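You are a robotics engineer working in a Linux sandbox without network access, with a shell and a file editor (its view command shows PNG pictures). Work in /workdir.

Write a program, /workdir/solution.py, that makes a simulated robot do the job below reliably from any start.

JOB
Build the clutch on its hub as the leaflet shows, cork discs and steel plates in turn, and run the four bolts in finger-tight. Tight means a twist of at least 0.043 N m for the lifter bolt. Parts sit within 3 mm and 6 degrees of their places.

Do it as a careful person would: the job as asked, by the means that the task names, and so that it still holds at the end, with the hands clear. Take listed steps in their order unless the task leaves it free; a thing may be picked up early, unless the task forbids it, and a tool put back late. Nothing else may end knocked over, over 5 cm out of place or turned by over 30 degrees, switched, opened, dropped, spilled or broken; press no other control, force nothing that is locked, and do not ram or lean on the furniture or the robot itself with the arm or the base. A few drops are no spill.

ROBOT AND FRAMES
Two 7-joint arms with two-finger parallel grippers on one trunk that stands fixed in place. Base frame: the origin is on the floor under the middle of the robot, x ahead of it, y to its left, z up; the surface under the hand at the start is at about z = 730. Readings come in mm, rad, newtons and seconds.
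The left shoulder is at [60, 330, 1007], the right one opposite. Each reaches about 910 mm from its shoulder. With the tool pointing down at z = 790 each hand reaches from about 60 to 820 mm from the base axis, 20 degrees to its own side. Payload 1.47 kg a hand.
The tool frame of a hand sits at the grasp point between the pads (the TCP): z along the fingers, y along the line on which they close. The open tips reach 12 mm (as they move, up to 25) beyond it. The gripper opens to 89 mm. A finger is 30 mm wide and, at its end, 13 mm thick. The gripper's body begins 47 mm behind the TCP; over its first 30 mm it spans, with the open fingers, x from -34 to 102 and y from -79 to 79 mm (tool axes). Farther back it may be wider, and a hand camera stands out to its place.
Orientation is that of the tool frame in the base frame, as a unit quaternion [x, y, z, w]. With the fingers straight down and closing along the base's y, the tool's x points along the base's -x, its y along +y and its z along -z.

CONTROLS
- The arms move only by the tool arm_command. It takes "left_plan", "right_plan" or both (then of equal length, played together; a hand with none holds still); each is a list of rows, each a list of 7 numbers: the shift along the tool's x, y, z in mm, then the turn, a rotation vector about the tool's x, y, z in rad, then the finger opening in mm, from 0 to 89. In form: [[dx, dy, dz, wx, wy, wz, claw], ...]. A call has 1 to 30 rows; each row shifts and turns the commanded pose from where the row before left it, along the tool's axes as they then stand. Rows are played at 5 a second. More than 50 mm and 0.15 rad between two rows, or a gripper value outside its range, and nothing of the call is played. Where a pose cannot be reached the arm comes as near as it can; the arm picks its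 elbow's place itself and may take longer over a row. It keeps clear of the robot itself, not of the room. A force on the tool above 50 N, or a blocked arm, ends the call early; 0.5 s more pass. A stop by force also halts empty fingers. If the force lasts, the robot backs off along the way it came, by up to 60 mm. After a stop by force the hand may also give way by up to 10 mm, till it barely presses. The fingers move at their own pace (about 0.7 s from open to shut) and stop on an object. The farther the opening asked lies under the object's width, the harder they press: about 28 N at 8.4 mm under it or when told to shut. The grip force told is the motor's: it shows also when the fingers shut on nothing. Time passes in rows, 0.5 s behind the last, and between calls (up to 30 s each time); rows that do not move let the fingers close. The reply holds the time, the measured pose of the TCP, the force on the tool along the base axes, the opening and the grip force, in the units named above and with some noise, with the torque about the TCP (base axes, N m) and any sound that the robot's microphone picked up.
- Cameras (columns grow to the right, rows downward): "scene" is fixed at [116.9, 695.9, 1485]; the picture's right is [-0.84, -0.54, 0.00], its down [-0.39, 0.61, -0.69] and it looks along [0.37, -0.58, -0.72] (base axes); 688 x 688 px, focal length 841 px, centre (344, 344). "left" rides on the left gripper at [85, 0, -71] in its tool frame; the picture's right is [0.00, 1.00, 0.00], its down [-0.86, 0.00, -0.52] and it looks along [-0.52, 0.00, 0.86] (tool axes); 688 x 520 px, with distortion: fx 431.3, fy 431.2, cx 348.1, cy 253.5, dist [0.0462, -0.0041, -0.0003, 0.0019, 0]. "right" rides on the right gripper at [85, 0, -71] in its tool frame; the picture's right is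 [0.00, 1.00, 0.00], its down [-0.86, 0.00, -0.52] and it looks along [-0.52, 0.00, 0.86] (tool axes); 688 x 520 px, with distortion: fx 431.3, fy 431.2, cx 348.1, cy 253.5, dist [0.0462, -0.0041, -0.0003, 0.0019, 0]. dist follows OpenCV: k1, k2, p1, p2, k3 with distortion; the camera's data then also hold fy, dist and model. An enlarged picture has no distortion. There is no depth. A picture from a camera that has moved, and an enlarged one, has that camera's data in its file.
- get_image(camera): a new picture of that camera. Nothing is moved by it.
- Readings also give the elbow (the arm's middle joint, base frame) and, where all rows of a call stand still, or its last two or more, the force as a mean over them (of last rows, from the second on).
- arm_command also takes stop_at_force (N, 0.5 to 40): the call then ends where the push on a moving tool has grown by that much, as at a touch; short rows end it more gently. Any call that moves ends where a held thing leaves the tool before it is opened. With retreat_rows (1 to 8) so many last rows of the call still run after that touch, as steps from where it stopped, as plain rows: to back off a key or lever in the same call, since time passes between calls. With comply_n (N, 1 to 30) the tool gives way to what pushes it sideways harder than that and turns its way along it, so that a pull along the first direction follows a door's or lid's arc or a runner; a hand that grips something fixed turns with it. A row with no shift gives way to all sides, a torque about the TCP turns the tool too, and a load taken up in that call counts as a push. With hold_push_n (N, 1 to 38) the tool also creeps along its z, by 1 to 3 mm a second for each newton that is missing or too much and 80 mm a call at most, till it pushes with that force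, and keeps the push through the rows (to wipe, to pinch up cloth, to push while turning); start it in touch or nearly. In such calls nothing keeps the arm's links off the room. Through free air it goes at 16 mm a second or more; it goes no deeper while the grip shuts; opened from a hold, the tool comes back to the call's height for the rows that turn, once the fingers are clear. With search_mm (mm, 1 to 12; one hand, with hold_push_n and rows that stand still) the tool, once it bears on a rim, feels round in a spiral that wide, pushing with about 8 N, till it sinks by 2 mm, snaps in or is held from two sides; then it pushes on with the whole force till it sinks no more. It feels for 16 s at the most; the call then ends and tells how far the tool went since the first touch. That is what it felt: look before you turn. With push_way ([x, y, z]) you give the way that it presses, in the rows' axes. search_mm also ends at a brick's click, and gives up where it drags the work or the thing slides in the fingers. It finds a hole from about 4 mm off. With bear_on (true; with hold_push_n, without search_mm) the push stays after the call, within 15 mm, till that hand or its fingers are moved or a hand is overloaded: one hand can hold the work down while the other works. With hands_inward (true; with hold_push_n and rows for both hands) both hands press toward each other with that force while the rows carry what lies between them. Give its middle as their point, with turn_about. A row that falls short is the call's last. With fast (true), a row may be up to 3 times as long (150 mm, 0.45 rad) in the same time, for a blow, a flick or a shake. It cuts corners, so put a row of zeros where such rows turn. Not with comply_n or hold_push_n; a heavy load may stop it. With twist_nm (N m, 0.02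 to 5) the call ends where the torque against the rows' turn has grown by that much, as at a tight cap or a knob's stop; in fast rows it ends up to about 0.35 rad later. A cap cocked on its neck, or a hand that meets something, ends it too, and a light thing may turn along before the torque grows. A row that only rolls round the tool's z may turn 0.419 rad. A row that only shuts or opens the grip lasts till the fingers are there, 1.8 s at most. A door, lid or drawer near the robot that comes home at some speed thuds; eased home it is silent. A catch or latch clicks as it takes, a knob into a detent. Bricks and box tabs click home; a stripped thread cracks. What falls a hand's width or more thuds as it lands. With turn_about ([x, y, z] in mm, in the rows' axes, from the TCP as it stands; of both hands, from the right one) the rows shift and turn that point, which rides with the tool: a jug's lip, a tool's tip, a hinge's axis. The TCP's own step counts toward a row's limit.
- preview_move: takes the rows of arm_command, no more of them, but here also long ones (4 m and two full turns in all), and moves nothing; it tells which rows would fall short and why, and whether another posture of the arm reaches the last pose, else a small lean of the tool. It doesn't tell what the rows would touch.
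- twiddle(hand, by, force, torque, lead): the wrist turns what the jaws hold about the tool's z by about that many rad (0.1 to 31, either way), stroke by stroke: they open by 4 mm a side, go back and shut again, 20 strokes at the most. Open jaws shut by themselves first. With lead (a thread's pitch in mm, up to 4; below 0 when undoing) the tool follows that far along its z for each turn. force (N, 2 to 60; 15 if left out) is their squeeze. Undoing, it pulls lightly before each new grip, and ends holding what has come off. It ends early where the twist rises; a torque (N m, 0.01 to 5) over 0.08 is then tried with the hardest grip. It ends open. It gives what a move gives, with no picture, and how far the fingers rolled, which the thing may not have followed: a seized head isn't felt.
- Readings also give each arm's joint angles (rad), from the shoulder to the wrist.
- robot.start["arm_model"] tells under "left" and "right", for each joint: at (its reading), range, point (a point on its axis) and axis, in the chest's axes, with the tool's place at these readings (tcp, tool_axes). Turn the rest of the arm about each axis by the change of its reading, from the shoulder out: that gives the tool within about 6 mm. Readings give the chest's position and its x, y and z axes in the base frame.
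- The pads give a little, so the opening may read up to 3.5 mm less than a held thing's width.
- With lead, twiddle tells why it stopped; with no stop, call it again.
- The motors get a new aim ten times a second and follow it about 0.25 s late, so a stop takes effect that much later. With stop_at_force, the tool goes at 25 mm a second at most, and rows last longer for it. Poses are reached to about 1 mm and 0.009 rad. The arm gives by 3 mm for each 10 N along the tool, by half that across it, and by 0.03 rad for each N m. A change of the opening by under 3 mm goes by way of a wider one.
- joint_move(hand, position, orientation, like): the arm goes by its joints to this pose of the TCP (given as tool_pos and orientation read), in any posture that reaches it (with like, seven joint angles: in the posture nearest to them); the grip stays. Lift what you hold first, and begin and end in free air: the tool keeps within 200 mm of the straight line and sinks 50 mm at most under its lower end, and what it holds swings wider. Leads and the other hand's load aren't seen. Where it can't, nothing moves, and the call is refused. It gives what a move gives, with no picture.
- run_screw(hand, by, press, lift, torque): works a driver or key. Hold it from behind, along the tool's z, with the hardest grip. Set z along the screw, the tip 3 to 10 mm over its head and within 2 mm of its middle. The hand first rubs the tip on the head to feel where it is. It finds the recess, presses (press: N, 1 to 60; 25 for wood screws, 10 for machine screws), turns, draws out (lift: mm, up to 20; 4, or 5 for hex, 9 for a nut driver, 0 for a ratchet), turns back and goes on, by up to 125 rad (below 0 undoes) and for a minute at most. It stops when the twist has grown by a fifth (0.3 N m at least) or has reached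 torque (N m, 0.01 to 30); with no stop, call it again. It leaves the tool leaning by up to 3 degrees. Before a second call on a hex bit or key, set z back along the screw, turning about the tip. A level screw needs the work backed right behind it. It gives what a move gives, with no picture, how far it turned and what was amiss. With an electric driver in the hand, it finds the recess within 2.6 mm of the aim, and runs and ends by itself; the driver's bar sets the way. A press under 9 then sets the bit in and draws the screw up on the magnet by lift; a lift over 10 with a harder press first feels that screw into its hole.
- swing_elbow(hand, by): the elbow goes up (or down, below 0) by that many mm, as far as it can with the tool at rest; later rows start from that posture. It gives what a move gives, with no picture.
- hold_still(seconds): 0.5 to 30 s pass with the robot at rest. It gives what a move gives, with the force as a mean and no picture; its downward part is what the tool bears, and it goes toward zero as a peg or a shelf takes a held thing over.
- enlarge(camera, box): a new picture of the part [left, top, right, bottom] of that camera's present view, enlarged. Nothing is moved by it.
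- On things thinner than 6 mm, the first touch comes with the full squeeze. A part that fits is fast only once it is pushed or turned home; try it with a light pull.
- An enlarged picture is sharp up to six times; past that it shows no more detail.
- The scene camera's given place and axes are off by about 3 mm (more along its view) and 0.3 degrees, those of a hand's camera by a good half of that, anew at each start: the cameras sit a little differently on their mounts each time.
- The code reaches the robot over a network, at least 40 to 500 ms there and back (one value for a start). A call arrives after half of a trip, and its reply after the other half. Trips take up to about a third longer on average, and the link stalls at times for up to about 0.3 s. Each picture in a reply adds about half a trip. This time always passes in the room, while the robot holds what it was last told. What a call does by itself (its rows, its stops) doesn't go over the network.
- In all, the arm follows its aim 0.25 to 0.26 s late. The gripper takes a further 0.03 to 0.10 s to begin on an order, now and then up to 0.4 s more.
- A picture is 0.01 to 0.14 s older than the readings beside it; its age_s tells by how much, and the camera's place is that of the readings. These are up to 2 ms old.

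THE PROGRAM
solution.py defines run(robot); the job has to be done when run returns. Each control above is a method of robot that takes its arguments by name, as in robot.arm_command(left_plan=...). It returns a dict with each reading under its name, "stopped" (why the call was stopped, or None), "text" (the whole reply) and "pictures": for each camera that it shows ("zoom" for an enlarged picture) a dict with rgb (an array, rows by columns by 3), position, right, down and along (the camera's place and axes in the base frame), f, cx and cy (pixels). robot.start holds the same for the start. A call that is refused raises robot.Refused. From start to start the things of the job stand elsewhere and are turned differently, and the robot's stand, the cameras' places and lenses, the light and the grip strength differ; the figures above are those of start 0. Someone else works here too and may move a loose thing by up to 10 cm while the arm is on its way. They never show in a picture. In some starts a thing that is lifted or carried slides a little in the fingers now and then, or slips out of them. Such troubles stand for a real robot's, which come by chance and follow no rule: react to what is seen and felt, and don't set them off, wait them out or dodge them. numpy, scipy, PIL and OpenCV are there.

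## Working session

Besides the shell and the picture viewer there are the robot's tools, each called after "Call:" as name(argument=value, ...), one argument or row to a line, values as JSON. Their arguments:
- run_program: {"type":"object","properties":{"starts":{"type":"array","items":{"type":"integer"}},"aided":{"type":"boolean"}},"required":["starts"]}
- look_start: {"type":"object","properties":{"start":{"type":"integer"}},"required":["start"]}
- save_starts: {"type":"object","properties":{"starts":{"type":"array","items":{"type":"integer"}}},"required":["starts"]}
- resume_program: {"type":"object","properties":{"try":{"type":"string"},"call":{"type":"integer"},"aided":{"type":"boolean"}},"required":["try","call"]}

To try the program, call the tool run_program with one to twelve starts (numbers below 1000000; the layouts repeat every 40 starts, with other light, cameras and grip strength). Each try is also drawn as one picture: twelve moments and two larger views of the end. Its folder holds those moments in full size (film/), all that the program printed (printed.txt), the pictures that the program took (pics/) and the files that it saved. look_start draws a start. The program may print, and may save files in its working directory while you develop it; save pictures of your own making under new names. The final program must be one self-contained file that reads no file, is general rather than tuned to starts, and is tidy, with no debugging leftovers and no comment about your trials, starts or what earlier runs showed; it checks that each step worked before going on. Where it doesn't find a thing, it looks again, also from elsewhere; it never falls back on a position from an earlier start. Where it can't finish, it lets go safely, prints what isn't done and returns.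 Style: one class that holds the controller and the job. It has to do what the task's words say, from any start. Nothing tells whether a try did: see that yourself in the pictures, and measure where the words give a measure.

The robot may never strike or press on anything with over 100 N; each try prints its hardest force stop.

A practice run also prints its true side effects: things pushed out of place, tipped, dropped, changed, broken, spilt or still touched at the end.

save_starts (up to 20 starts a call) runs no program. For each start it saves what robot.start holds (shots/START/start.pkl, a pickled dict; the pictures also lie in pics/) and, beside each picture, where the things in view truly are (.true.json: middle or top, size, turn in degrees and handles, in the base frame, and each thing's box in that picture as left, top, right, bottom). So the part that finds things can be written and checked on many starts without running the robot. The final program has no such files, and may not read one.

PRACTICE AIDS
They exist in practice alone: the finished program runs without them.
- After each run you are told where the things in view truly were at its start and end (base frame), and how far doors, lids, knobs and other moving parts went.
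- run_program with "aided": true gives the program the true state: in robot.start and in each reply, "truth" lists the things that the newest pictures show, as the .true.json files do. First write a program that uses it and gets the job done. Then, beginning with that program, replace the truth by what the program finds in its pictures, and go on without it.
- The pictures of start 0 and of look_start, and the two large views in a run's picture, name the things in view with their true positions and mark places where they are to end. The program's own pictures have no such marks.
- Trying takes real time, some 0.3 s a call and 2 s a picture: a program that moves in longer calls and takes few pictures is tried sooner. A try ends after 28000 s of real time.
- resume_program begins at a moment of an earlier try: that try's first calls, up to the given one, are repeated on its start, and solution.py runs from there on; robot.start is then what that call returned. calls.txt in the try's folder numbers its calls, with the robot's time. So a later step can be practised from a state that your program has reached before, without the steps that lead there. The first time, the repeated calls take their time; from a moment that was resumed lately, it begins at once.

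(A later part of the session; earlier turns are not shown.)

```bash
cd /workdir && cat src/e_room.py src/m_core.py
```

```text
# ------------------------------------------------------------ room and grips
# Obstacles are rows of x, y, z and a radius.

def surface(model):
    """Points spread over a shape, a few mm apart."""
    points = [model.edges[:, :3]]
    for x, y, inner, outer, bottom, top in model.tubes:
        for radius in np.linspace(inner, outer, int((outer - inner) / 6) + 2):
            levels = int((top - bottom) / 6) + 2 if radius in (inner, outer) else 2
            ring = circle(radius, max(6, int(radius * 1.8)), (x, y))[0]
            points += [ring + z * UP for z in np.linspace(bottom, top, levels)]
    points = np.vstack(points)
    return points[np.unique(np.rint(points / [2, 2, 1]), axis=0, return_index=True)[1]]


SURFACES = {kind: surface(model) for kind, model in SHAPES.items()}


def skin(thing):
    return to_world(thing.pose, SURFACES[thing.kind])


def middle(thing):
    return to_world(thing.pose, UP * SHAPES[thing.kind].height / 2)


def balls(points, radius):
    return np.c_[points, np.full(len(points), radius)]


def box_gaps(boxes, points, radii):
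    """For each box, how far the nearest ball is from it; below zero if one is inside."""
    if not len(points):
        return np.full(len(boxes), 99.0)
    outside = np.maximum(boxes[:, None, 0] - points, points - boxes[:, None, 1])
    return (norm(np.maximum(outside, 0)) + np.minimum(outside.max(2), 0) - radii).min(1)


def ball_gap(first, second):
    if not len(first) or not len(second):
        return 99.0
    return (cdist(first[:, :3], second[:, :3]) - first[:, 3:] - second[:, 3]).min()


def arm_balls(points):
    """Balls that fill an arm from the elbow to the wrist."""
    return balls(np.vstack([np.linspace(points[3], points[4], 7), np.linspace(points[4], points[6], 3)[1:]]), 55)


def hand_axes(yaw, lean):
    """Tool axes; a positive lean raises the camera, and at yaw 180 the camera is ahead."""
    return about_z(yaw) @ about_y(lean) @ FINGERS_DOWN


def make_grip(thing, frame, yaw, lean, point, below, width, cost, play=7.0, squeeze=None, least=None):
    """A grip on a point with the fingers' lowest corner so far below it, all along the frame's z."""
    axes, slant = frame @ hand_axes(yaw, lean), np.radians(abs(lean))
    across = np.sign(lean) * min(below / (2 * np.sin(slant) + 1e-9) - 16, 0)
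    back = (below - (16 - abs(across)) * np.sin(slant)) / np.cos(slant)
    pose = (point - axes @ [across, 0, tip_reach(width) - back], axes)
    return Record(local=compose(inverse(thing.pose), pose), way=frame[:, 2], width=width, cost=cost,
                  opening=width + play, claw=0.0 if squeeze is None else width - squeeze,
                  point=to_local(thing.pose, point), below=below, least=below - 1.2 if least is None else least,
                  floored=False)


def lies_flat(thing):
    return degrees_between(thing.pose[1][:, 2], UP) < 1.6 and thing.pose[0][2] < RIB_TOP - 3


def rim_grips(thing):
    """Pinches across the rim of a disc or plate with the corners of the fingers."""
    rims = {"cork": [(0, 40.1, 57, 0), (15, 40.1, 51, 1)], "steel": [(15, 40.1, 51.1, 0), (0, 37.3, 51.1, 2)]}
    half, flat = SHAPES[thing.kind].height / 2, lies_flat(thing)
    for first, inner, outer, cost in rims[thing.kind]:
        for angle in range(first, 360, 30):
            point = to_world(thing.pose, spoke(float(angle)) * (inner + outer) / 2 + half * UP)
            free = min(point[2] - half - level for level in (TABLE - 9, *LEVELS) if point[2] - half > level - 1.5)
            for side, lean, beyond in product((-90, 90), (45, 30), (0,) if flat else (2.2, 0.4)):
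                penalty = (lean < 45) * (0.5 if beyond > 1 else 3) + (beyond < 1) * 4 + np.clip(3.5 - free, 0, 3.5)
                grip = make_grip(thing, thing.pose[1], angle + side, lean, point, half + beyond, outer - inner,
                                 cost + penalty, squeeze=6, least=half + (0.7 if beyond > 1 else -0.9))
                grip.floored = flat
                yield grip


def plate_grips(thing):
    """Pinches across the raised rim of the pressure plate."""
    for angle, side, (rank, lean) in product(range(0, 360, 15), (-90, 90), enumerate((30, 45))):
        point = to_world(thing.pose, spoke(float(angle)) * 41 + 9.5 * UP)
        yield make_grip(thing, thing.pose[1], angle + side, lean, point, 4.0, 23.7, rank, least=1.5)


def star_grips(thing):
    """Grips over two sides of the star plate, or over two opposite lobes."""
    point = to_world(thing.pose, 2.5 * UP)
    for yaw in range(0, 360, 90):
        yield make_grip(thing, thing.pose[1], yaw, 0, point, 2.0, 46.4, 0, play=8)
        yield make_grip(thing, thing.pose[1], yaw + 45, 0, point, 2.0, 59.6, 1, play=8)
        yield make_grip(thing, thing.pose[1], yaw + 45, 30, point, 2.5, 59.6, 2, play=8)


def standing_grips(thing):
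    """Grips on the upper end of a spring or bolt that stands."""
    level, below, width, leans = (16, 7, 16, (30, 15, 42, 0)) if thing.kind == "spring" else (19, 3.3, 11, (0,))
    point = to_world(thing.pose, level * UP)
    for yaw, (rank, lean) in product(range(0, 360, 15), enumerate(leans)):
        yield make_grip(thing, np.eye(3), yaw, lean, point, below, width, rank, play=9)


def grips_on(thing):
    makers = {"cork": rim_grips, "steel": rim_grips, "gold": plate_grips, "star": star_grips}
    return list(makers.get(thing.kind, standing_grips)(thing))


# ------------------------------------------------------------------ the job

class Clutch:
    """Drives the robot and builds the clutch."""

    def __init__(self, robot):
        self.robot = robot
        self.state = dict(robot.start)
        self.arms = {hand: self.read_arm(hand) for hand in HANDS}
        self.aim = {hand: self.measured(hand) for hand in HANDS}
        self.claw = {hand: self.opening(hand) for hand in HANDS}
        self.mount = {hand: MOUNT for hand in HANDS}
        self.bench_edge = -487.0
        self.leaflet = np.zeros((0, 4))
        self.hub = None
        self.loose, self.built = [], []
        self.load = dict.fromkeys(HANDS)

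    # -------------------------------------------------------------- readings

    def read_arm(self, hand):
        model = self.state["arm_model"][hand]
        chest, points = np.array(self.state["chest position"], float), np.array(model["point"], float)
        return Record(chest=chest, points=points, axes=unit(model["axis"]), at=np.array(model["at"]),
                      limits=np.array(model["range"]), shoulder=chest + points[0],
                      tool=(np.array(model["tcp"]), np.array(model["tool_axes"]).T),
                      side=1 if hand == "right" else -1)

    def call(self, control, **arguments):
        reply = getattr(self.robot, control)(**arguments)
        self.state.update(reply)
        return reply

    def measured(self, hand):
        return (np.array(self.state[hand + "_tool_pos"], float),
                Rotation.from_quat(self.state[hand + "_orientation"]).as_matrix())

    def opening(self, hand):
        return float(np.clip(self.state[hand + "_opening"], 0, WIDE_OPEN))

    def tool(self, hand):
        """Best guess of the tool's pose: the reading and the aim each err by about as much."""
        change = change_between(self.aim[hand], self.measured(hand))
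        return moved(self.aim[hand], change * (0.55 if norm(change[:3]) < 3 else 1))

    # ---------------------------------------------------------------- motion

    def play(self, hand, rows, **options):
        """Plays rows; tells whether they ran to their end."""
        rows = [[float(value) for value in row] for row in rows]
        reply = self.call("arm_command", **{hand + "_plan": rows}, **options)
        for row in rows:
            self.aim[hand] = compose(self.aim[hand], (row[:3], turn(row[3:6])))
        gave_way = "hold_push_n" in options or "comply_n" in options
        if reply["stopped"] or gave_way or norm(self.aim[hand][0] - self.measured(hand)[0]) > 8:
            self.aim[hand] = self.measured(hand)
        return not reply["stopped"]

    def slide(self, hand, pose, step=20.0, **options):
        """Moves the tool along a straight line, so many mm a row."""
        start = self.aim[hand]
        change = change_between(start, pose)
        count = int(max(1, np.ceil(norm(change[:3]) / step), np.ceil(norm(change[3:]) / 0.12)))
        poses = [moved(start, change * k / count) for k in range(count + 1)]
        steps = [compose(inverse(a), b) for a, b in zip(poses, poses[1:])]
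        rows = [[*shift, *turn_of(axes), self.claw[hand]] for shift, axes in steps]
        return all(self.play(hand, rows[k:k + 30], **options) for k in range(0, count, 30))

    def shift(self, hand, offset, step=20.0, **options):
        return self.slide(hand, (self.aim[hand][0] + offset, self.aim[hand][1]), step, **options)

    def set_claw(self, hand, opening, rows=1):
        self.claw[hand] = float(np.clip(opening, 0, WIDE_OPEN))
        self.play(hand, [[0, 0, 0, 0, 0, 0, self.claw[hand]]] * rows)

    def press(self, hand, force, way=-UP, rows=5, **options):
        """Creeps on along a way until the tool pushes with a force."""
        self.play(hand, [[0, 0, 0, 0, 0, 0, self.claw[hand]]] * rows, hold_push_n=force,
                  push_way=(way @ self.aim[hand][1]).tolist(), **options)

    def posture(self, hand, pose):
        """Joint angles that reach a pose and keep the arm off the wall, or None."""
        for lean in (0, 25, 50, 80):
            angles = arm_angles(self.arms[hand], pose, lean)
            if angles is None or hand == "left":
                return angles
            if forearm_edge(*arm_chain(self.arms[hand], angles)[:2]) > self.bench_edge:
                return angles
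        return None

    def swing_to(self, hand, pose, angles, splits=3):
        """A move by the joints, split up if it is refused; tells whether it got there."""
        try:
            reply = self.call("joint_move", hand=hand, position=pose[0].tolist(), like=angles.tolist(),
                              orientation=Rotation.from_matrix(pose[1]).as_quat().tolist())
        except self.robot.Refused as refusal:
            log('REFUSED', refusal)  #D
            between = 0.6 * self.joints(hand) + 0.4 * angles
            return (splits > 0 and self.swing_to(hand, arm_chain(self.arms[hand], between)[2], between, splits - 1)
                    and self.swing_to(hand, pose, angles, splits - 1))
        arrived = not reply["stopped"] and norm(self.measured(hand)[0] - pose[0]) < 6
        self.aim[hand] = pose if arrived else self.measured(hand)
        return arrived

    # -------------------------------------------------------------- pictures

    def picture(self, hand, box=(0, 0, *FRAME)):
        reply = self.call("enlarge", camera=hand, box=[int(side) for side in box])
        view = make_view(reply["pictures"]["zoom"])
        view.hand, view.tool = hand, self.tool(hand)
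        view.pose = compose(view.tool, self.mount[hand])
        return view

    def look(self, hand, points=None, margin=8.0):
        """A picture, enlarged to these points and a margin in mm, with the fingers masked out."""
        box = (0, 0, *FRAME)
        if points is not None:
            local = to_local(compose(self.tool(hand), self.mount[hand]), np.atleast_2d(points))
            depth = np.maximum(local[:, 2:], 30)
            pixels, pad = LENS_CENTRE + LENS_FOCAL * local[:, :2] / depth, LENS_FOCAL * margin / depth
            low, high = (np.clip(corner, 0, FRAME) for corner in ((pixels - pad).min(0), (pixels + pad).max(0)))
            size = FRAME * min(1, max(*((high - low) / FRAME), 0.17))
            corner = np.clip((low + high - size) / 2, 0, FRAME - size)
            box = (*corner, *(corner + size))
        view = self.picture(hand, box)
        for block in hand_boxes(self.opening(hand))[:6]:
            corners = project(view, to_world(view.tool, box_corners(block + [[-0.5], [0.5]])))
            cv2.fillConvexPoly(view.free, cv2.convexHull(np.rint(corners).astype(np.int32)), 0)
        return view

    def calibrate(self, hand):
        """Finds where the camera really sits on its hand, from the open fingers in its picture."""
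        views = [self.picture(hand, (left, 248, left + 360, 520)) for left in (0, 328)]
        self.mount[hand] = mount_from_fingers(views, WIDE_OPEN - 0.1)
```

```bash
cd /workdir && cat src/n_travel.py src/p_handle.py
```

```text
    # ---------------------------------------------------------------- travel

    def joints(self, hand):
        return np.array(self.state[hand + "_joint angles"], float)

    def obstacles(self, hand, ignore=()):
        """All that a hand must keep clear of, the other arm included."""
        other = HANDS[1 - HANDS.index(hand)]
        points, _, tool = arm_chain(self.arms[other], self.joints(other))
        others_hand = to_world(tool, [(0, 0, -20), (0, -35, -70), (0, 35, -70), (55, 0, -80), (0, 0, -140)])
        things = [thing for thing in [self.hub, *self.built, *self.loose]
                  if thing is not None and not any(thing is item for item in ignore)]
        return np.vstack([balls(skin(thing), 0) for thing in things]
                         + [self.leaflet, arm_balls(points) + [0, 0, 0, 20], balls(others_hand, 70)])

    def room(self, pose, obstacles, opening, shut=None):
        """The least clearance of a hand at this pose; its body needs more than its fingers."""
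        boxes = hand_boxes(opening, shut)
        local = to_local(pose, obstacles[:, :3])
        near = norm(local - [20, 0, -120]) < 200 + obstacles[:, 3]
        corners = to_world(pose, box_corners(boxes))
        gaps = np.minimum(box_gaps(boxes, local[near], obstacles[near, 3]),
                          corners[..., 1].min(1) - self.bench_edge + 14)
        return min(gaps[:4].min(), gaps[4:].min() - 5, corners[4:, :, 2].min() - RIB_TOP - 4)

    def arm_room(self, hand, angles, obstacles):
        points, ways, _ = arm_chain(self.arms[hand], angles)
        links = arm_balls(points)
        gap = min(ball_gap(links, obstacles[obstacles[:, 2] > TABLE + 45]), links[:, 2].min() - TABLE - 85)
        if hand == "right":
            gap = min(gap, forearm_edge(points, ways) - self.bench_edge + 5, links[:, 1].min() - 50 - self.bench_edge)
        return gap

    def strain(self, hand, pose, obstacles):
        """How awkward a pose is for an arm, or None where the arm cannot take it."""
        angles = self.posture(hand, pose)
        if angles is None or self.arm_room(hand, angles, obstacles) < 0:
            return None
        return (max(0, abs(angles[6]) - 1.6) + max(0, abs(angles[4]) - 1.0) + 8 * max(0, 0.4 - abs(angles[5]))
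                + 4 * max(0, 1.0 - angles[3]) + 3 * max(0, angles[3] - 2.7) + 2 * abs(angles[2]))

    def load_points(self, hand, pose):
        load = self.load[hand]
        return to_world(compose(pose, load.held), SURFACES[load.kind][::5]) if load else np.zeros((0, 3))

    def lowest(self, hand, pose):
        corners = to_world(pose, box_corners(hand_boxes(self.opening(hand)))).reshape(-1, 3)
        return np.vstack([corners, self.load_points(hand, pose)])[:, 2].min()

    def lifted(self, hand, pose):
        return pose[0] + UP * max(0, CRUISE - self.lowest(hand, pose)), pose[1]

    def path_is_clear(self, hand, start, end, obstacles):
        """Whether a move by the joints draws away from all that is near and meets nothing."""
        first, last = (arm_chain(self.arms[hand], angles)[2] for angles in (start, end))
        change = change_between(first, last)
        upright = norm(change[:2]) < 8 and norm(change[3:]) < 0.1 and abs(end - start).max() < 0.6
        length = max(norm(change[:3]) + 100 * norm(change[3:]), 150 * abs(end - start).max())
        shares = np.linspace(0, 1, int(length / 18) + 3)
        rooms, heights = [], []
        for share in shares:
            angles = start + share * (end - start)
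            pose = arm_chain(self.arms[hand], angles)[2]
            carried = self.load_points(hand, pose)
            gaps = [self.room(pose, obstacles, self.opening(hand)), self.arm_room(hand, angles, obstacles) + 12]
            if len(carried):
                near = obstacles[norm(obstacles[:, :3] - carried.mean(0)) < 80 + obstacles[:, 3]]
                gaps += [ball_gap(balls(carried, 0), near), carried[:, 1].min() - self.bench_edge + 14]
            rooms.append(min(gaps))
            heights.append(self.lowest(hand, pose))

        def keeps(values, enough, slope):
            ramps = np.minimum(values[0] + slope * length * shares, values[-1] + slope * length * (1 - shares))
            return (values >= np.minimum(enough, ramps - 2)).all()

        if upright:
            return keeps(rooms, 2, 0)
        return keeps(rooms, 10, 0.1) and keeps(heights, TABLE + 50, 0.6)

    def rest_pose(self, hand):
        return np.array([430, 330 if hand == "left" else self.bench_edge + 170, 960.0]), hand_axes(180, 0)

    def travel(self, hand, pose, ignore=()):
        """Takes the tool to a pose by a clear route; tells whether it got there."""
        obstacles = self.obstacles(hand, ignore)
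        high, over, rest = self.lifted(hand, self.aim[hand]), self.lifted(hand, pose), self.rest_pose(hand)
        halfway = ((high[0] + over[0]) / 2 + [-40, 0, 80], rest[1])
        for route in ([pose], [over, pose], [high, pose], [high, over, pose], [high, halfway, over, pose],
                      [high, rest, over, pose]):
            stops = [self.aim[hand]] + route
            route = [b for a, b in zip(stops, route) if b is pose or norm(change_between(a, b)) > 1e-3]
            postures = [self.joints(hand)] + [self.posture(hand, stop) for stop in route]
            if all(angles is not None for angles in postures) and all(
                    self.path_is_clear(hand, a, b, obstacles) for a, b in zip(postures, postures[1:])):
                log('travel', hand, len(route), pose[0], np.degrees(postures[-1]).round())  #D
                if all(self.swing_to(hand, stop, angles) for stop, angles in zip(route, postures[1:])):
                    return True
                break
        log('NO TRAVEL', hand, pose[0], pose[1][:, 2], pose[1][:, 0])  #D
        return False

    def rest(self, hand):
        pose = self.rest_pose(hand)
        if norm(self.aim[hand][0] - pose[0]) > 10 and not self.travel(hand, pose):
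            self.shift(hand, self.lifted(hand, self.aim[hand])[0] - self.aim[hand][0] + 20 * UP, stop_at_force=15)
            self.travel(hand, pose)

    def make_way_for(self, hand):
        self.rest(HANDS[1 - HANDS.index(hand)])

    def hands_for(self, point):
        return HANDS if point[1] > 0 else HANDS[::-1]

    def view_from(self, hand, point, distance, slopes=(90, 75, 62), bearings=range(0, 360, 45), ignore=()):
        """Takes a camera to where it sees a point from one of these elevations and bearings."""
        self.make_way_for(hand)
        obstacles, choices = self.obstacles(hand, ignore), []
        for (rank, slope), bearing in product(enumerate(slopes), bearings):
            eye = point + distance * (spoke(float(bearing)) * np.cos(np.radians(slope)) + UP * np.sin(np.radians(slope)))
            for roll in range(0, 360, 30) if slope < 89 or bearing == bearings[0] else ():
                camera = swing(-UP, point - eye) @ about_z(roll) @ about_x(180 - 9)
                pose = compose((eye, camera), inverse(self.mount[hand]))
                if degrees_between(pose[1][:, 2], -UP) < 78 and self.lowest(hand, pose) > TABLE + 45:
                    strain = self.strain(hand, pose, obstacles)
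                    if strain is not None:
                        away = abs(self.posture(hand, pose) - self.joints(hand)).max()
                        choices.append((strain + 2.5 * rank + 0.5 * away, pose))
        poses = (pose for _, pose in sorted(choices, key=itemgetter(0))
                 if self.room(pose, obstacles, self.opening(hand)) > 12)
        return any(self.travel(hand, pose) for pose in islice(poses, 4))

    # ------------------------------------------------------------ picking up

    def covers_of(self, thing):
        return [other for other in [self.hub, *self.built] if other is not thing]

    def see_again(self, hand, thing, doubt):
        """Fits a thing anew where it is thought to be; tells whether it is there."""
        view = self.look(hand, skin(thing), 5)
        found = fit(view, thing.kind, thing.pose, doubt, self.covers_of(thing))
        log('  again', desc(found), 'moved', change_between(thing.pose, found.pose)[:3])  #D
        if found.score > 0.4:
            thing.pose = found.pose
        return found.score > 0.4

    def grip_choices(self, hand, thing):
        """The grips that this hand can take on a thing, best first."""
        obstacles, choices = self.obstacles(hand, [thing]), []
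        for grip in grips_on(thing):
            pose = compose(thing.pose, grip.local)
            strain = self.strain(hand, pose, obstacles)
            room = -1 if strain is None else self.room(pose, obstacles, grip.opening, grip.width)
            if room > -0.3:
                again = sum(norm(to_world(thing.pose, grip.point) - tried) < 15 for tried in thing.tried)
                choices.append((grip.cost + strain + 1.2 * max(0, 4 - room) + 4 * again, grip, pose, room))
        for cost, grip, pose, room in sorted(choices, key=itemgetter(0)):
            above = [(pose[0] + HOVER * grip.way + z * UP, pose[1]) for z in (0, 25, 60, 100)]
            if all(self.room(stop, obstacles, grip.opening) > min(room, 2) - 0.5
                   and self.strain(hand, stop, obstacles) is not None for stop in above):
                log('grip', hand, thing.kind, 'cost %.1f room %.1f' % (cost, room), 'at', to_world(thing.pose, grip.point), 'below', grip.below, 'width', grip.width, 'z', pose[1][:, 2], 'of', len(choices))  #D
                yield grip

    def close_in(self, hand, thing, grip):
        """Brings the open fingers round a thing; tells whether they are where they should be."""
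        for _ in range(3):
            before, goal = self.push(hand), compose(thing.pose, grip.local)
            free = self.slide(hand, (goal[0] + grip.floored * UP, goal[1]), 3, stop_at_force=8)
            if grip.floored or not free:
                self.press(hand, 3, -grip.way)
            bears = self.push(hand) - before > 1.7
            if not self.see_again(hand, thing, spread(1, 1, 1, 1)):
                return False
            miss = to_world(self.tool(hand), to_local(grip.local, grip.point)) - to_world(thing.pose, grip.point)
            depth, aside = grip.below - miss @ grip.way, abs(miss @ goal[1][:, 1])
            log('  close in', miss, 'depth %.1f of %.1f aside %.1f' % (depth, grip.below, aside), 'push %.1f' % (self.push(hand) - before))  #D
            if aside < 2.5 and depth > grip.least and (bears or depth < grip.below + 1.4):
                return True
            if bears and aside < 2.5:
                return False
            self.shift(hand, 4 * grip.way)
        return False

    def push(self, hand):
        return self.state[hand + "_force"][2]

    def holds(self, hand):
        load = self.load[hand]
        return load is not None and self.opening(hand) > load.width - 2.2

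    def see_load(self, hand, doubt, also=()):
        """Measures where the held thing sits in the hand; gives the picture, or None if it is not seen."""
        load = self.load[hand]
        guess = Record(kind=load.kind, pose=compose(self.tool(hand), load.held))
        view = self.look(hand, np.vstack([skin(guess), *also]), 3)
        found = fit(view, load.kind, guess.pose, doubt)
        log('  load sc %.2f' % found.score, 'slid', change_between(load.held, compose(inverse(view.tool), found.pose)) * [1, 1, 1, 57, 57, 57], 'opening', self.opening(hand), self.state[hand + '_finger_force'])  #D
        if found.score < 0.4:
            return None
        load.held = compose(inverse(view.tool), found.pose)
        return view

    def lift_off(self, hand):
        """Raises the held thing, first drawing it out from under the hub's flange."""
        points = to_local(self.hub.pose, self.load_points(hand, self.aim[hand]))
        under = (norm(points[:, :2]) < FLANGE + 4) & (points[:, 2] < FLANGE_TOP)
        if under.any():
            self.shift(hand, UP * np.clip(FLANGE_TOP - 7 - points[under, 2].max(), 1, 12), 3)
            way = unit(points.mean(0) * [1, 1, 0]) @ self.hub.pose[1].T
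            self.shift(hand, way * (FLANGE + 7 - norm(points[:, :2]).min()), 4, stop_at_force=10)
        self.shift(hand, 26 * UP, 5)

    def pick_up(self, hand, thing, grip):
        """One go at picking a thing up; tells whether it is in the hand."""
        self.set_claw(hand, grip.opening)
        pose = compose(thing.pose, grip.local)
        thing.tried.append(to_world(thing.pose, grip.point))
        if not self.travel(hand, (pose[0] + HOVER * grip.way, pose[1])):
            return False
        if self.see_again(hand, thing, spread(2, 1.5, 2, 2)) and self.close_in(hand, thing, grip):
            held = compose(inverse(self.tool(hand)), thing.pose)
            self.set_claw(hand, grip.claw, 2)
            log('  shut', self.opening(hand), self.state[hand + '_finger_force'], self.state[hand + '_force'])  #D
            self.load[hand] = Record(kind=thing.kind, held=held, width=grip.width)
            if self.holds(hand):
                self.lift_off(hand)
            if self.holds(hand) and self.see_load(hand, spread(1.5, 1.5, 3, 3)):
                self.load[hand].width = self.opening(hand)
                self.loose = [other for other in self.loose if other is not thing]
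                return True
            self.let_go(hand, grip.opening)
        self.shift(hand, 20 * grip.way)
        return False

    def let_go(self, hand, opening):
        self.load[hand] = None
        self.set_claw(hand, opening, 2)

    # ---------------------------------------------------------------- fitting

    def tool_for(self, hand, place, height):
        """The tool's pose that holds the load over its place on the hub, at a height."""
        goal = compose(self.hub.pose, (np.r_[place[0][:2], height], place[1]))
        return compose(goal, inverse(self.load[hand].held))

    def turns_for(self, hand, place, mouth):
        """The ways to turn the load over its place, best first, each with the height it can go down to."""
        load, obstacles, choices = self.load[hand], self.obstacles(hand), []
        heights = np.arange(mouth + 6, max(place[0][2], mouth - 12), -0.5)
        for angle in range(0, 360, SHAPES[load.kind].period if load.kind not in SLIM else 15):
            turned = (place[0], place[1] @ about_z(angle))
            strains = [self.strain(hand, self.tool_for(hand, turned, mouth + rise), obstacles) for rise in (0, 50)]
            if None in strains:
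                continue
            clear = bisect(heights, False, key=lambda z: self.room(self.tool_for(hand, turned, z), obstacles,
                                                                   load.width + 7, load.width) < 0.8)
            if clear:
                depth = heights[clear - 1]
                away = abs(self.posture(hand, self.tool_for(hand, turned, mouth)) - self.joints(hand)).max()
                choices.append((max(strains) + 0.4 * away + 0.25 * depth + max(0, depth - mouth + 6), turned, depth))
        log('turns', [(round(float(c[0]), 1), round(float(c[2]), 1)) for c in sorted(choices, key=itemgetter(0))[:4]])  #D
        return [choice[1:] for choice in sorted(choices, key=itemgetter(0))]

    def hub_in(self, view, part):
        """The hub's pose as this view shows it, from whatever lies nearest to the part's place."""
        if part.kind in RINGS:
            return fit(view, "hub", self.hub.pose, spread(1.2, 0.8, 0.3, 0.3), [part, *self.built])
        bolts = [thing for thing in (part, *self.built) if thing.kind == "bolt"]
        if part.kind != "bolt":
            return fit(view, "posts", self.hub.pose, spread(1.2, 0.5, 0.05, 0.3))
        star = next(thing for thing in self.built if thing.kind == "star")
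        found = fit(view, "star", star.pose, spread(1.2, 0.5, 0.5, 0.5), bolts)
        under = to_world(found.pose, to_local(star.pose, to_world(self.hub.pose, POST_TOP * UP)))
        return Record(pose=(under - POST_TOP * self.hub.pose[1][:, 2], self.hub.pose[1]), score=found.score)

    def line_up(self, hand, place, height, tolerance, tries=6):
        """Brings the load over its place until the picture shows it within the tolerance."""
        load, goal = self.load[hand], (np.r_[place[0][:2], height], place[1])
        posts = to_world(self.hub.pose, [(*post, POST_TOP) for post in POSTS])
        offsets = [np.zeros(3)]
        for attempt in range(tries):
            pose = self.tool_for(hand, place, height)
            self.slide(hand, (pose[0] + np.mean(offsets[-3:], 0), pose[1]), 3, stop_at_force=6)
            view = self.holds(hand) and self.see_load(hand, spread(0.7, 0.7, 1.5, 1.5), [posts - 7, posts + 7])
            if not view:
                return False
            part = Record(kind=load.kind, pose=compose(view.tool, load.held))
            hub = self.hub_in(view, part)
            miss = change_between(compose(hub.pose, goal), part.pose)
            log('  miss', miss * [1, 1, 1, 57, 57, 57], 'hub', to_world(hub.pose, goal[0]) - to_world(self.hub.pose, goal[0]), 'sc %.2f' % hub.score, 'F', self.state[hand + '_force'])  #D
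            if norm(miss[:2]) < tolerance * (1 + 0.15 * attempt) and norm(miss[3:]) < 0.04:
                return True
            asked = to_world(self.aim[hand], load.held[0]) - to_world(self.hub.pose, goal[0])
            offsets.append((asked - miss[:3]) * [1, 1, 0])
        return norm(miss[:2]) < 2.5 * tolerance

    def sink(self, hand, way_down, enough):
        """Lowers the load onto the posts; tells whether it went down far enough."""
        start = self.tool(hand)[0][2]
        if not self.shift(hand, -way_down * UP, 1.2, stop_at_force=3.5) and start - self.tool(hand)[0][2] < enough:
            self.press(hand, 5, rows=2, search_mm=2.5)
        log('  sank %.1f of %.1f' % (start - self.tool(hand)[0][2], way_down), self.state[hand + '_force'])  #D
        return start - self.tool(hand)[0][2] >= enough

    def put_on(self, hand, place):
        """Sets the load onto the hub and lets it go there; tells whether it came to that."""
        kind = self.load[hand].kind
        mouth = DRUM_TOP if kind in RINGS else POST_TOP
        over = {"cork": 0.7, "steel": 0.7, "bolt": 5}.get(kind, 2)
        for turned, depth in self.turns_for(hand, place, mouth)[:4]:
            height = max(depth, mouth + over)
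            if self.travel(hand, self.tool_for(hand, turned, height + 14)):
                break
        else:
            return False
        for _ in range(3):
            if not self.line_up(hand, turned, height, 0.9 if kind in RINGS else 0.7):
                return False
            if kind in RINGS or self.sink(hand, height - depth, height - max(depth + 1, mouth - 2.5)):
                return True
            self.shift(hand, 6 * UP, 3)
        return False
```

```bash
cd /workdir && for f in build hooks lib show x3 x4 x5 fake t9 t2 truth mont q; do echo "#### $f"; cat dev/$f.py; done
```

```text
#### build
import glob,sys,re
src=''.join(open(f).read() for f in sorted(glob.glob('/workdir/src/*.py')))
if sys.argv[1:]==['final']:
    src=''.join(l for l in src.splitlines(True) if not l.rstrip().endswith('#D'))
else:
    src+=open('/workdir/dev/hooks.py').read()
    for a in sys.argv[1:]:
        if ':' in a: src=src.replace('RESUME = None','RESUME = (%r, %s)'%tuple(a.split(':')))
        else: src+='\n\n'+open(f'/workdir/dev/{a}.py').read()
open('/workdir/solution.py','w').write(src); compile(src,'solution.py','exec'); print(len(src.splitlines()),'lines')
#### hooks


# ---- development hooks (not part of the final program)
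import pickle as _pk, os as _os, time as _time
np.set_printoptions(precision=2, suppress=True, linewidth=200, legacy='1.25')
_LOG = open('log.txt', 'a', buffering=1) if _os.path.basename(_os.getcwd()) not in ('dev', 'workdir') else None
_N = [0, 0]
RESUME = None
def log(*a):
    print('[%d/%d]' % tuple(_N), *a, file=_LOG)
def desc(t): return '%s %s tilt %.1f yaw %.1f sc %.2f' % (t.kind, t.pose[0], degrees_between(t.pose[1][:, 2], UP), heading(t.pose[1][:, 0]), t.score)
def _hook():
    call, picture, init = Clutch.call, Clutch.picture, Clutch.__init__
    last = [None]
    def call2(self, control, **k):
        if last[0] not in (None, 'enlarge'):
            with open('states.pk', 'ab') as f: _pk.dump((_N[0], _pk.dumps({a: b for a, b in self.__dict__.items() if a not in ('robot', 'state', 'views')})), f)
        r = call(self, control, **k); _N[0] += 1; last[0] = control
        if r.get('stopped'): log(control, 'STOP', r['stopped'].split(';')[0].split('(the readings')[0][:110].replace('the force on the tool changed by as much as was asked', 'touch'))
        if control == 'joint_move':
            q = np.array(r[k['hand'] + '_joint angles'])
            if abs(q - k['like']).max() > 0.3: log('JOINTS DIFFER', np.degrees(q).round(), 'asked', np.degrees(k['like']).round(), r[k['hand'] + '_tool_pos'], r[k['hand'] + '_elbow'])
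        if control == 'twiddle' or 'search_mm' in k: log(' | '.join(l for l in r['text'].split('\n') if not l.startswith(('left', 'right', 'chest', 't:')))[:420])
        return r
    def picture2(self, hand, box=(0, 0, *FRAME)):
        v = picture(self, hand, box); _N[1] += 1
        d = dict(png=cv2.imencode('.jpg', v.rgb[..., ::-1], [1, 97, cv2.IMWRITE_JPEG_SAMPLING_FACTOR, cv2.IMWRITE_JPEG_SAMPLING_FACTOR_444])[1], pose=v.pose, tool=v.tool, focal=v.focal, centre=v.centre, hand=hand, opening=self.opening(hand), n=tuple(_N), aim=self.aim[hand], measured=self.measured(hand), q=self.state[hand + '_joint angles'], truth=self.state.get('truth'))
        with open('views.pk', 'ab') as f: _pk.dump(d, f)
        return v
    def init2(self, robot):
        if 'arm_model' not in robot.start: robot.start['arm_model'] = _pk.load(open('/workdir/runs/007_start0/arm.pkl', 'rb'))
        init(self, robot)
        if RESUME:
            _N[0] = RESUME[1]; path = '/workdir/runs/%s/states.pk' % RESUME[0]
            if _os.path.exists(path):
                with open(path, 'rb') as f:
                    while True:
                        n, d = _pk.load(f)
                        if n == RESUME[1]: self.__dict__.update(_pk.loads(d)); break
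                for h in HANDS:
                    if norm(self.aim[h][0] - self.measured(h)[0]) > 3: self.aim[h] = self.measured(h)
    Clutch.call, Clutch.picture, Clutch.__init__ = call2, picture2, init2
_hook()
#### lib
import glob,pickle,sys,os,time,json
sys.path.insert(0,'/workdir/dev')
from mont import mont
_src=''.join(open(_f).read() for _f in sorted(glob.glob('/workdir/src/*.py'))); open('/tmp/all_src.py','w').write(_src); exec(compile(_src,'/tmp/all_src.py','exec'),globals())
np.set_printoptions(precision=2,suppress=True,linewidth=200)
def oldviews(run,tag):
    L=pickle.load(open(f'/workdir/runs/{run}/log.pkl','rb'))
    return [make_view(l['pics']['zoom']) for l in L if l['name']=='enlarge' and l['tag']==tag]
def draw(view,things,im=None,sc=1,col=(0,255,0),covers=()):
    im=cv2.resize(view.rgb[...,::-1].copy(),None,fx=sc,fy=sc,interpolation=cv2.INTER_CUBIC) if im is None else im
    for t in things:
        P,T=outline(view,t.kind,t.pose,covers)
        for u in (project(view,P)+.5)*sc-.5: cv2.circle(im,(int(u[0]*16),int(u[1]*16)),14,col,-1,cv2.LINE_AA,4)
    return im
def desc(t): return '%s %s tilt %.1f yaw %.1f sc %.2f'%(t.kind,t.pose[0],degrees_between(t.pose[1][:,2],UP),heading(t.pose[1][:,0]),t.score)
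def pklviews(run,tag=None):
    out=[]
    for c in pickle.load(open(f'/workdir/runs/{run}/views.pkl','rb')):
        if tag is None or c['tag']==tag:
            c['rgb']=cv2.imdecode(c['png'],1)[...,::-1]; v=make_view(c); v.raw=c; out.append(v)
    return out
def runviews(run,idx=None):
    out={}; f=open(glob.glob(f'/workdir/runs/{run}*/views.pk')[0] if not os.path.exists(f'/workdir/runs/{run}') else f'/workdir/runs/{run}/views.pk','rb')
    while 1:
        try: d=pickle.load(f)
        except EOFError: break
        if idx is not None and d['n'][1] not in idx: continue
        rgb=np.ascontiguousarray(cv2.imdecode(d.pop('png'),1)[...,::-1]); v=Record(rgb=rgb,blurred={},free=np.ones(rgb.shape[:2],np.uint8),**d)
        for block in hand_boxes(min(v.opening,89))[:6]:
            c=project(v,to_world(v.tool,box_corners(block+[[-.5],[.5]]))); cv2.fillConvexPoly(v.free,cv2.convexHull(np.rint(c).astype(np.int32)),0)
        out[d['n'][1]]=v
    return out
def show(run,idx,cols=4,w=480,out='/workdir/view/a.png'):
    V=runviews(run,idx); ims=[]
    for i,v in V.items():
        im=v.rgb[...,::-1].copy(); cv2.putText(im,'%d (%d)'%(i,v.n[0]),(8,30),0,1,(0,255,255),2); ims.append(im)
    mont(ims,cols,out,w)
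def log(*a): print(*a)
#### show
from lib import *
idx=None if sys.argv[2]=='all' else [k for p in sys.argv[2].split(',') for k in (range(int(p.split('-')[0]),int(p.split('-')[1])+1) if '-' in p else [int(p)])]
show(sys.argv[1],idx,int(sys.argv[3]) if len(sys.argv)>3 else 4,int(sys.argv[4]) if len(sys.argv)>4 else 450)
#### x3
P0={'cork':[(396,196,743),(503,240,743),(474,383,743),(597,355,740)],'steel':[(563,-309,740),(481,-411,740),(370,-107,737)],'gold':[(418,-262,743)],'star':[(493,38,739)],
 'spring':[(515,-84,730),(618,57,736),(641,-110,736),(672,117,730)],'bolt':[(332,49,730),(504,-25,730),(709,-281,730),(718,-96,730)]}
def setup(c,resumed=None):
    c.hub=Record(kind='hub',pose=(np.array([429.8,-25.6,738.]),np.eye(3)))
    c.loose=[Record(kind=k,pose=(np.array(p,float),np.eye(3)),tried=[]) for k in P0 for p in P0[k]]
    c.leaflet=balls(np.array([(750+z*.45,y,730+z) for y in range(-190,240,15) for z in range(0,290,15)],float),10)
    if resumed:
        c.mount['right']=(MOUNT[0]+MOUNT[1]@[.59,.6,4.92],MOUNT[1]); c.mount['left']=(MOUNT[0]+MOUNT[1]@[.61,1.6,.01],MOUNT[1])
    else:
        for h in HANDS: c.swing_to(h,c.rest_pose(h),c.posture(h,c.rest_pose(h))); c.calibrate(h)
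def getit(c,kind,hand=None):
    t=[t for t in c.loose if t.kind==kind][0]; h=hand or c.hands_for(t.pose[0])[0]
    for k in range(3):
        c.set_claw(h,89); assert c.view_from(h,middle(t),250,ignore=[])
        small=kind in('bolt','spring'); v=c.look(h,skin(t),12); f=max((fit(v,kind,(t.pose[0],R),spread(3,.7 if small else 3,1 if small else 7,3),[c.hub],any_twist=kind!='bolt') for R in [np.eye(3)]+[turn(.3*spoke(a*60.)) for a in range(6) if kind=='star']),key=attrgetter('score')); t.pose=f.pose; log('seen',desc(f))
        if c.pick_up(h,t,next(c.grip_choices(h,t))): return h
    assert 0
def result(c,h,kind,place):
    c.set_claw(h,89); c.view_from(h,to_world(c.hub.pose,[0,0,50]),220,(62,))
    v=c.look(h,skin(c.hub)[skin(c.hub)[:,2]>755],6); hub=fit(v,'hub',c.hub.pose,spread(1,1,.3,.3),c.built)
    t=max((fit(v,kind,compose(c.hub.pose,(place[0]+UP*z,place[1])),spread(1,3,4,2),[c.hub],any_twist=kind=='spring') for z in(0,6,12,20)),key=lambda t:t.score); log('RESULT',desc(t),to_local(hub.pose,t.pose[0]),'for',place[0])
    c.built.append(Record(kind=kind,pose=compose(c.hub.pose,place if kind!='star' else compose(inverse(hub.pose),t.pose))))
def ring(c,kind,z):
    h=getit(c,kind); place=(np.array([0,0,z]),np.eye(3)); turned,depth=c.turns_for(h,place,DRUM_TOP)[0]; depth=max(depth,DRUM_TOP+.5)
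    assert c.travel(h,c.tool_for(h,turned,depth+14))
    ok=c.line_up(h,turned,depth,.9); log('lined',ok,depth)
    c.let_go(h,c.opening(h)+7); c.shift(h,UP*25); result(c,h,kind,place)
STACK=[('cork',26),('steel',29),('cork',31),('steel',34),('cork',36),('steel',39),('cork',41)]
#### x4
def run(robot):
    c=Clutch(robot); setup(c)
    for kind,z in STACK: ring(c,kind,z)
    h=getit(c,'gold'); place=(np.array([0,0,44.]),np.eye(3)); turned,depth=c.turns_for(h,place,POST_TOP)[0]
    assert c.travel(h,c.tool_for(h,turned,POST_TOP+14))
    ok=c.line_up(h,turned,POST_TOP+2,.5); log('lined',ok,depth)
#### x5
def run(robot):
    c=Clutch(robot); h='left'; star=c.built[-1]; c.load[h]=None; c.claw[h]=18; c.aim[h]=c.measured(h); p=c.aim[h]
    def see():
        v=c.look(h,skin(star),8); b=Record(kind='bolt',pose=compose(c.hub.pose,(np.array([*POSTS[0],60.5]),np.eye(3)))); s=fit(v,'star',star.pose,spread(1,1,1,1),[b])
        tip=to_local(s.pose,to_world(v.tool,[0,0,tip_reach(11)])); log('tip in star',tip,'tilt %.1f'%degrees_between(s.pose[1][:,2],UP),c.state[h+'_force'],c.state[h+'_torque']); return tip
    see()
    for want,tq in ((10,.07),(9.3,.07),(9.3,.12)):
        for k in range(6):
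            tip=see()
            if abs(tip[2]-want)<.45: break
            c.shift(h,(np.array([*POSTS[0],want])-tip)*.8)
        r=c.call('twiddle',hand=h,by=15,force=15,torque=tq,lead=1.0); c.aim[h]=c.measured(h); c.claw[h]=18; see()
    c.shift(h,UP*40); c.set_claw(h,89)
    b=to_world(c.hub.pose,[*POSTS[0],75])
    log(c.view_from(h,b,190,(22,30),(135,))); v=c.look(h,b,22)
    f=fit(v,'bolt',(b-15*UP,np.eye(3)),spread(.7,2,1,1)); s=fit(v,'star',star.pose,spread(1,1,3,1),[f]); log(desc(f),desc(s))
#### fake
from lib import *
def fake(start=0):
    S=pickle.load(open(f'/workdir/shots/{start}/start.pkl','rb')); S['arm_model']=pickle.load(open('/workdir/runs/007_start0/arm.pkl','rb')); c=Clutch(Record(start=S,Refused=ValueError))
    def swing_to(hand,pose,angles):
        c.aim[hand]=pose; c.state[hand+'_joint angles']=angles; c.state[hand+'_tool_pos']=pose[0]; c.state[hand+'_orientation']=Rotation.from_matrix(pose[1]).as_quat(); return True
    def set_claw(hand,o,rows=1): c.state[hand+'_opening']=o; c.claw[hand]=o
    c.swing_to=swing_to; c.set_claw=set_claw; c.calibrate=lambda h:0
    return c
#### t9
from fake import *
exec(open('x3.py').read())
c=fake(); setup(c)
for t in list(c.loose):
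    h=c.hands_for(t.pose[0])[0]; t0=time.time(); c.set_claw(h,89); r=c.view_from(h,middle(t),250); t1=time.time()
    g=next(c.grip_choices(h,t),None); t2=time.time()
    if g is None: print('NO GRIP',t.kind,t.pose[0]); continue
    c.set_claw(h,g.opening); p=compose(t.pose,g.local); c.travel(h,(p[0]+15*UP,p[1])); c.load[h]=Record(kind=t.kind,held=inverse(g.local),width=g.width)
    c.loose=[o for o in c.loose if o is not t]
    ring_=t.kind in('cork','steel'); place=(np.array([*(POSTS[0] if t.kind in('bolt','spring') else (0,0)),{'gold':44,'spring':47.4,'star':69.4,'bolt':60.4}.get(t.kind,30)]),np.eye(3))
    t3=time.time(); T=c.turns_for(h,place,DRUM_TOP if ring_ else POST_TOP); t4=time.time(); c.travel(h,c.tool_for(h,T[0][0],(DRUM_TOP if ring_ else POST_TOP)+16)); c.load[h]=None; print('   times',r,np.round([t1-t0,t2-t1,t3-t2,t4-t3,time.time()-t4],2))
#### t2
import pickle,cv2,sys,numpy as np
sys.path.insert(0,'dev')
from meas import *
from mont import mont
ims=[]
for s in sys.argv[1:]:
    V=pickle.load(open(f'runs/012_start{s}/views.pkl','rb'))
    X,Y=np.meshgrid(np.arange(950,180,-1.),np.arange(560,-700,-1.),indexing='ij'); P=np.dstack([X,Y,0*X+738]); best=np.full(X.shape,-9.); M=np.zeros(X.shape+(3,),np.uint8)
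    for v in V:
        if v['tag']!='wide': continue
        v['rgb']=cv2.imdecode(v['png'],1); c=Cam(v); uv=c.proj(P).astype(np.float32); im=cv2.remap(c.rgb,uv[...,0],uv[...,1],cv2.INTER_LINEAR)
        u,w=uv[...,0],uv[...,1]; ok=(u>0)&(u<687)&(w>0)&(w<519)&~((w>315)&(abs(u-348)>150))
        d=c.p-P; sc=np.where(ok,d[...,2]/np.linalg.norm(d,axis=-1),-9); k=sc>best; M[k]=im[k]; best[k]=sc[k]
    cv2.putText(M,s,(10,40),0,1.3,(0,255,255),2); ims.append(M)
mont(ims,2,'view/a.png',1000)
#### truth
import json
def truth(s):
    T={}
    for c in ['scene','left','right']:
        for t in json.load(open(f'/workdir/shots/{s}/pics/000_{c}.true.json'))['things']:
            T[(t['name'],tuple(t['centre']))]=t
    return list(T.values())
#### mont
import sys, cv2, numpy as np
def mont(files, cols, out, w=None):
    ims=[cv2.imread(f) if isinstance(f,str) else f for f in files]
    if w: ims=[cv2.resize(i,(w,int(i.shape[0]*w/i.shape[1])),interpolation=cv2.INTER_AREA) for i in ims]
    H=max(i.shape[0] for i in ims); W=max(i.shape[1] for i in ims)
    rows=(len(ims)+cols-1)//cols
    M=np.zeros((rows*H,cols*W,3),np.uint8)
    for k,i in enumerate(ims):
        M[k//cols*H:k//cols*H+i.shape[0],k%cols*W:k%cols*W+i.shape[1]]=i
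    cv2.imwrite(out,M)
if __name__=='__main__':
    mont(sys.argv[4:],int(sys.argv[2]),sys.argv[1],int(sys.argv[3]) or None)
#### q
from lib import *
def bolt(p):
    rt,zt,rf,z0,z1,af,zh,rc,ztip,rtip=p
    h=af/2; side=h*np.tan(np.pi/6)
    hexa=repeated([(h,y*side) for y in(-.6,0,.6)],[(1,0)]*3,6)
    corners=np.array([[*(spoke(30.+60*k)*h/np.cos(np.pi/6)+z*UP),*UP,*spoke(30.+60*k+s),0,0] for k in range(6) for z,s in((16.5,-25),(17.7,25),(18.9,-25),(20.1,25))])
    return shape([edge(circle(rt,16),zt,1,True),wall(circle(rf,28),z0,z1,True),edge(circle(rtip,10),ztip,-1,True),edge(hexa,zh),corners],
      [(0,0,0,3,0,z0),(0,0,0,7,z0,z1),(0,0,0,5.2,z1,zh)],60,[(0,0,rc,1.5,13)])
V=runviews('032',[9,10,11,12,13,14]); W=runviews('034')[1]; X=runviews('033')
cases=[(V[9],[332.3,49.5,730]),(V[10],[332.3,49.3,730]),(V[11],[332.3,49.3,730]),(V[12],[332.3,49.3,756]),(W,[445,-10.5,799.]),(X[4],[444.5,-10,799.]),(X[2],[444.5,-10,802.])]
p=np.array([4.45,22,7,14,15,10,21.4,2.95,.9,2.9]); SHAPES['bolt']=bolt(p); F=[]
star=Record(kind='star',pose=(np.array([430,-25.3,806.2]),np.eye(3)))
for v,x in cases:
    cov=[star] if x[2]>790 else []
    t=fit(v,'bolt',(np.array(x,float),np.eye(3)),spread(1,1,1,3),cov,True); print(desc(t)); F.append((v,t.pose,cov))
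def score(p):
    SHAPES['bolt']=bolt(p); return np.mean([polish_pose(v,'bolt',P,P,spread(1,1,1,3),cov)[2] for v,P,cov in F])
best=score(p); print(best)
for st in (.3,.15,.15,.08):
    for i in (0,2,3,4,5,6,7,8):
        for s in (1,-1):
            while 1:
                q=p.copy(); q[i]+=s*st; sc=score(q)
                if sc>best+1e-3: best,p=sc,q
                else: break
print(best,p); SHAPES['bolt']=bolt(p); T=[fit(v,'bolt',P,spread(1,1,1,3),cov) for v,P,cov in F]
for t in T: print(desc(t))
mont([draw(cases[1][0],[T[1]],sc=1.4)[40:700,200:760],draw(cases[3][0],[T[3]],sc=1.4)[20:680,200:760],draw(W,[T[4]],sc=2.4,covers=[star])[380:1040,520:1080]],3,'/workdir/view/a.png',500)
```

```bash
cd /workdir && ls shots/0 shots/0/pics; cat shots/0/pics/*scene.true.json | head -c 5000; ls runs | tr '\n' ' '; df -h . | tail -1
```

```text
shots/0:
pics
start.pkl

shots/0/pics:
000_left.json
000_left.png
000_left.true.json
000_right.json
000_right.png
000_right.true.json
000_scene.json
000_scene.png
000_scene.true.json
{"time_s": 0.0, "things": [{"name": "cork clutch disc", "centre": [474.0, 383.0, 744.0], "size": [114.0, 114.0, 3.0], "yaw": 106.0, "tilt": 0, "foot_top_z": [743.0, 746.0], "box": [160, 479, 274, 578]}, {"name": "steel clutch plate", "centre": [481.0, -411.0, 741.0], "size": [102.0, 102.0, 2.0], "yaw": -176.0, "tilt": 12, "foot_top_z": [729.0, 753.0], "box": [499, 142, 564, 170]}, {"name": "cork clutch disc", "centre": [396.0, 196.0, 744.0], "size": [114.0, 114.0, 3.0], "yaw": 178.0, "tilt": 0, "foot_top_z": [743.0, 746.0], "box": [327, 396, 431, 479]}, {"name": "steel clutch plate", "centre": [370.0, -107.0, 738.0], "size": [102.0, 102.0, 2.0], "yaw": -40.0, "tilt": 2, "foot_top_z": [735.0, 740.0], "box": [478, 268, 554, 321]}, {"name": "cork clutch disc",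 "centre": [597.0, 355.0, 741.0], "size": [114.0, 114.0, 3.0], "yaw": -44.0, "tilt": 9, "foot_top_z": [726.0, 755.0], "box": [93, 418, 197, 499]}, {"name": "steel clutch plate", "centre": [563.0, -309.0, 741.0], "size": [102.0, 102.0, 2.0], "yaw": -100.0, "tilt": 6, "foot_top_z": [734.0, 749.0], "box": [421, 151, 472, 194]}, {"name": "cork clutch disc", "centre": [503.0, 240.0, 744.0], "size": [114.0, 114.0, 3.0], "yaw": -172.0, "tilt": 0, "foot_top_z": [743.0, 746.0], "box": [226, 382, 328, 463]}, {"name": "gold pressure plate", "centre": [418.0, -262.0, 749.0], "size": [106.0, 106.0, 13.0], "yaw": 74.0, "tilt": 8, "foot_top_z": [733.0, 764.0], "box": [493, 192, 568, 238]}, {"name": "blue coil spring", "centre": [515.0, -84.0, 741.0], "size": [16.0, 16.0, 22.0], "yaw": -16.0, "tilt": 0, "foot_top_z": [730.0, 752.0], "box": [403, 253, 416, 271]}, {"name": "blue coil spring", "centre": [641.0, -110.0, 747.0], "size": [16.0, 16.0, 22.0], "yaw": 123.0, "tilt": 0, "foot_top_z": [736.0, 758.0]}, {"name": "blue coil spring", "centre": [672.0, 117.0, 741.0], "size": [16.0, 16.0, 22.0], "yaw": -106.0, "tilt": 0, "foot_top_z": [730.0, 752.0], "box": [220, 295, 234, 314]}, {"name": "blue coil spring", "centre": [618.0, 57.0, 747.0], "size": [16.0, 16.0, 22.0], "yaw": -165.0, "tilt": 0, "foot_top_z": [736.0, 758.0], "box": [281, 280, 294, 299]}, {"name": "star plate", "centre": [493.0, 38.0, 743.0], "size": [47.0, 47.0, 8.0], "yaw": 93.0, "tilt": 24, "foot_top_z": [730.0, 756.0], "box": [356, 308, 400, 334]}, {"name": "lifter bolt", "centre": [718.0, -96.0, 741.0], "size": [14.0, 14.0, 21.0], "yaw": 109.0, "tilt": 0, "foot_top_z": [730.0, 751.0], "box": [288, 202, 295, 216]}, {"name": "lifter bolt", "centre": [332.0, 49.0, 741.0], "size": [14.0, 14.0, 21.0], "yaw": 38.0, "tilt": 0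, "foot_top_z": [730.0, 751.0], "box": [483, 370, 495, 386]}, {"name": "lifter bolt", "centre": [709.0, -281.0, 741.0], "size": [14.0, 14.0, 21.0], "yaw": 83.0, "tilt": 0, "foot_top_z": [730.0, 751.0]}]}003_start0 004_start0 005_start0 006_start0 007_start0 008_start0 008_start1 008_start2 009_start0 010_start0 010_start20 010_start27 010_start35 011_start0 012_start0 012_start12 012_start15 012_start2 012_start20 012_start21 012_start22 012_start23 012_start3 012_start6 012_start8 012_start9 013_start0 014_start0 015_start0 016_start0 017_start0 018_start0 019_start0 020_start0 021_start0 022_start0 023_start0 024_start0 025_start0 026_start0 027_start0 028_start0 029_start0 030_start0 031_start0 032_start0 033_start0 034_start0 035_start0 036_start0 /dev/vda        252G  2.7G   79G   4% /
```

```bash
cd /workdir && python3 dev/t2.py 0 3 6 9
```

```text
(no output)
```

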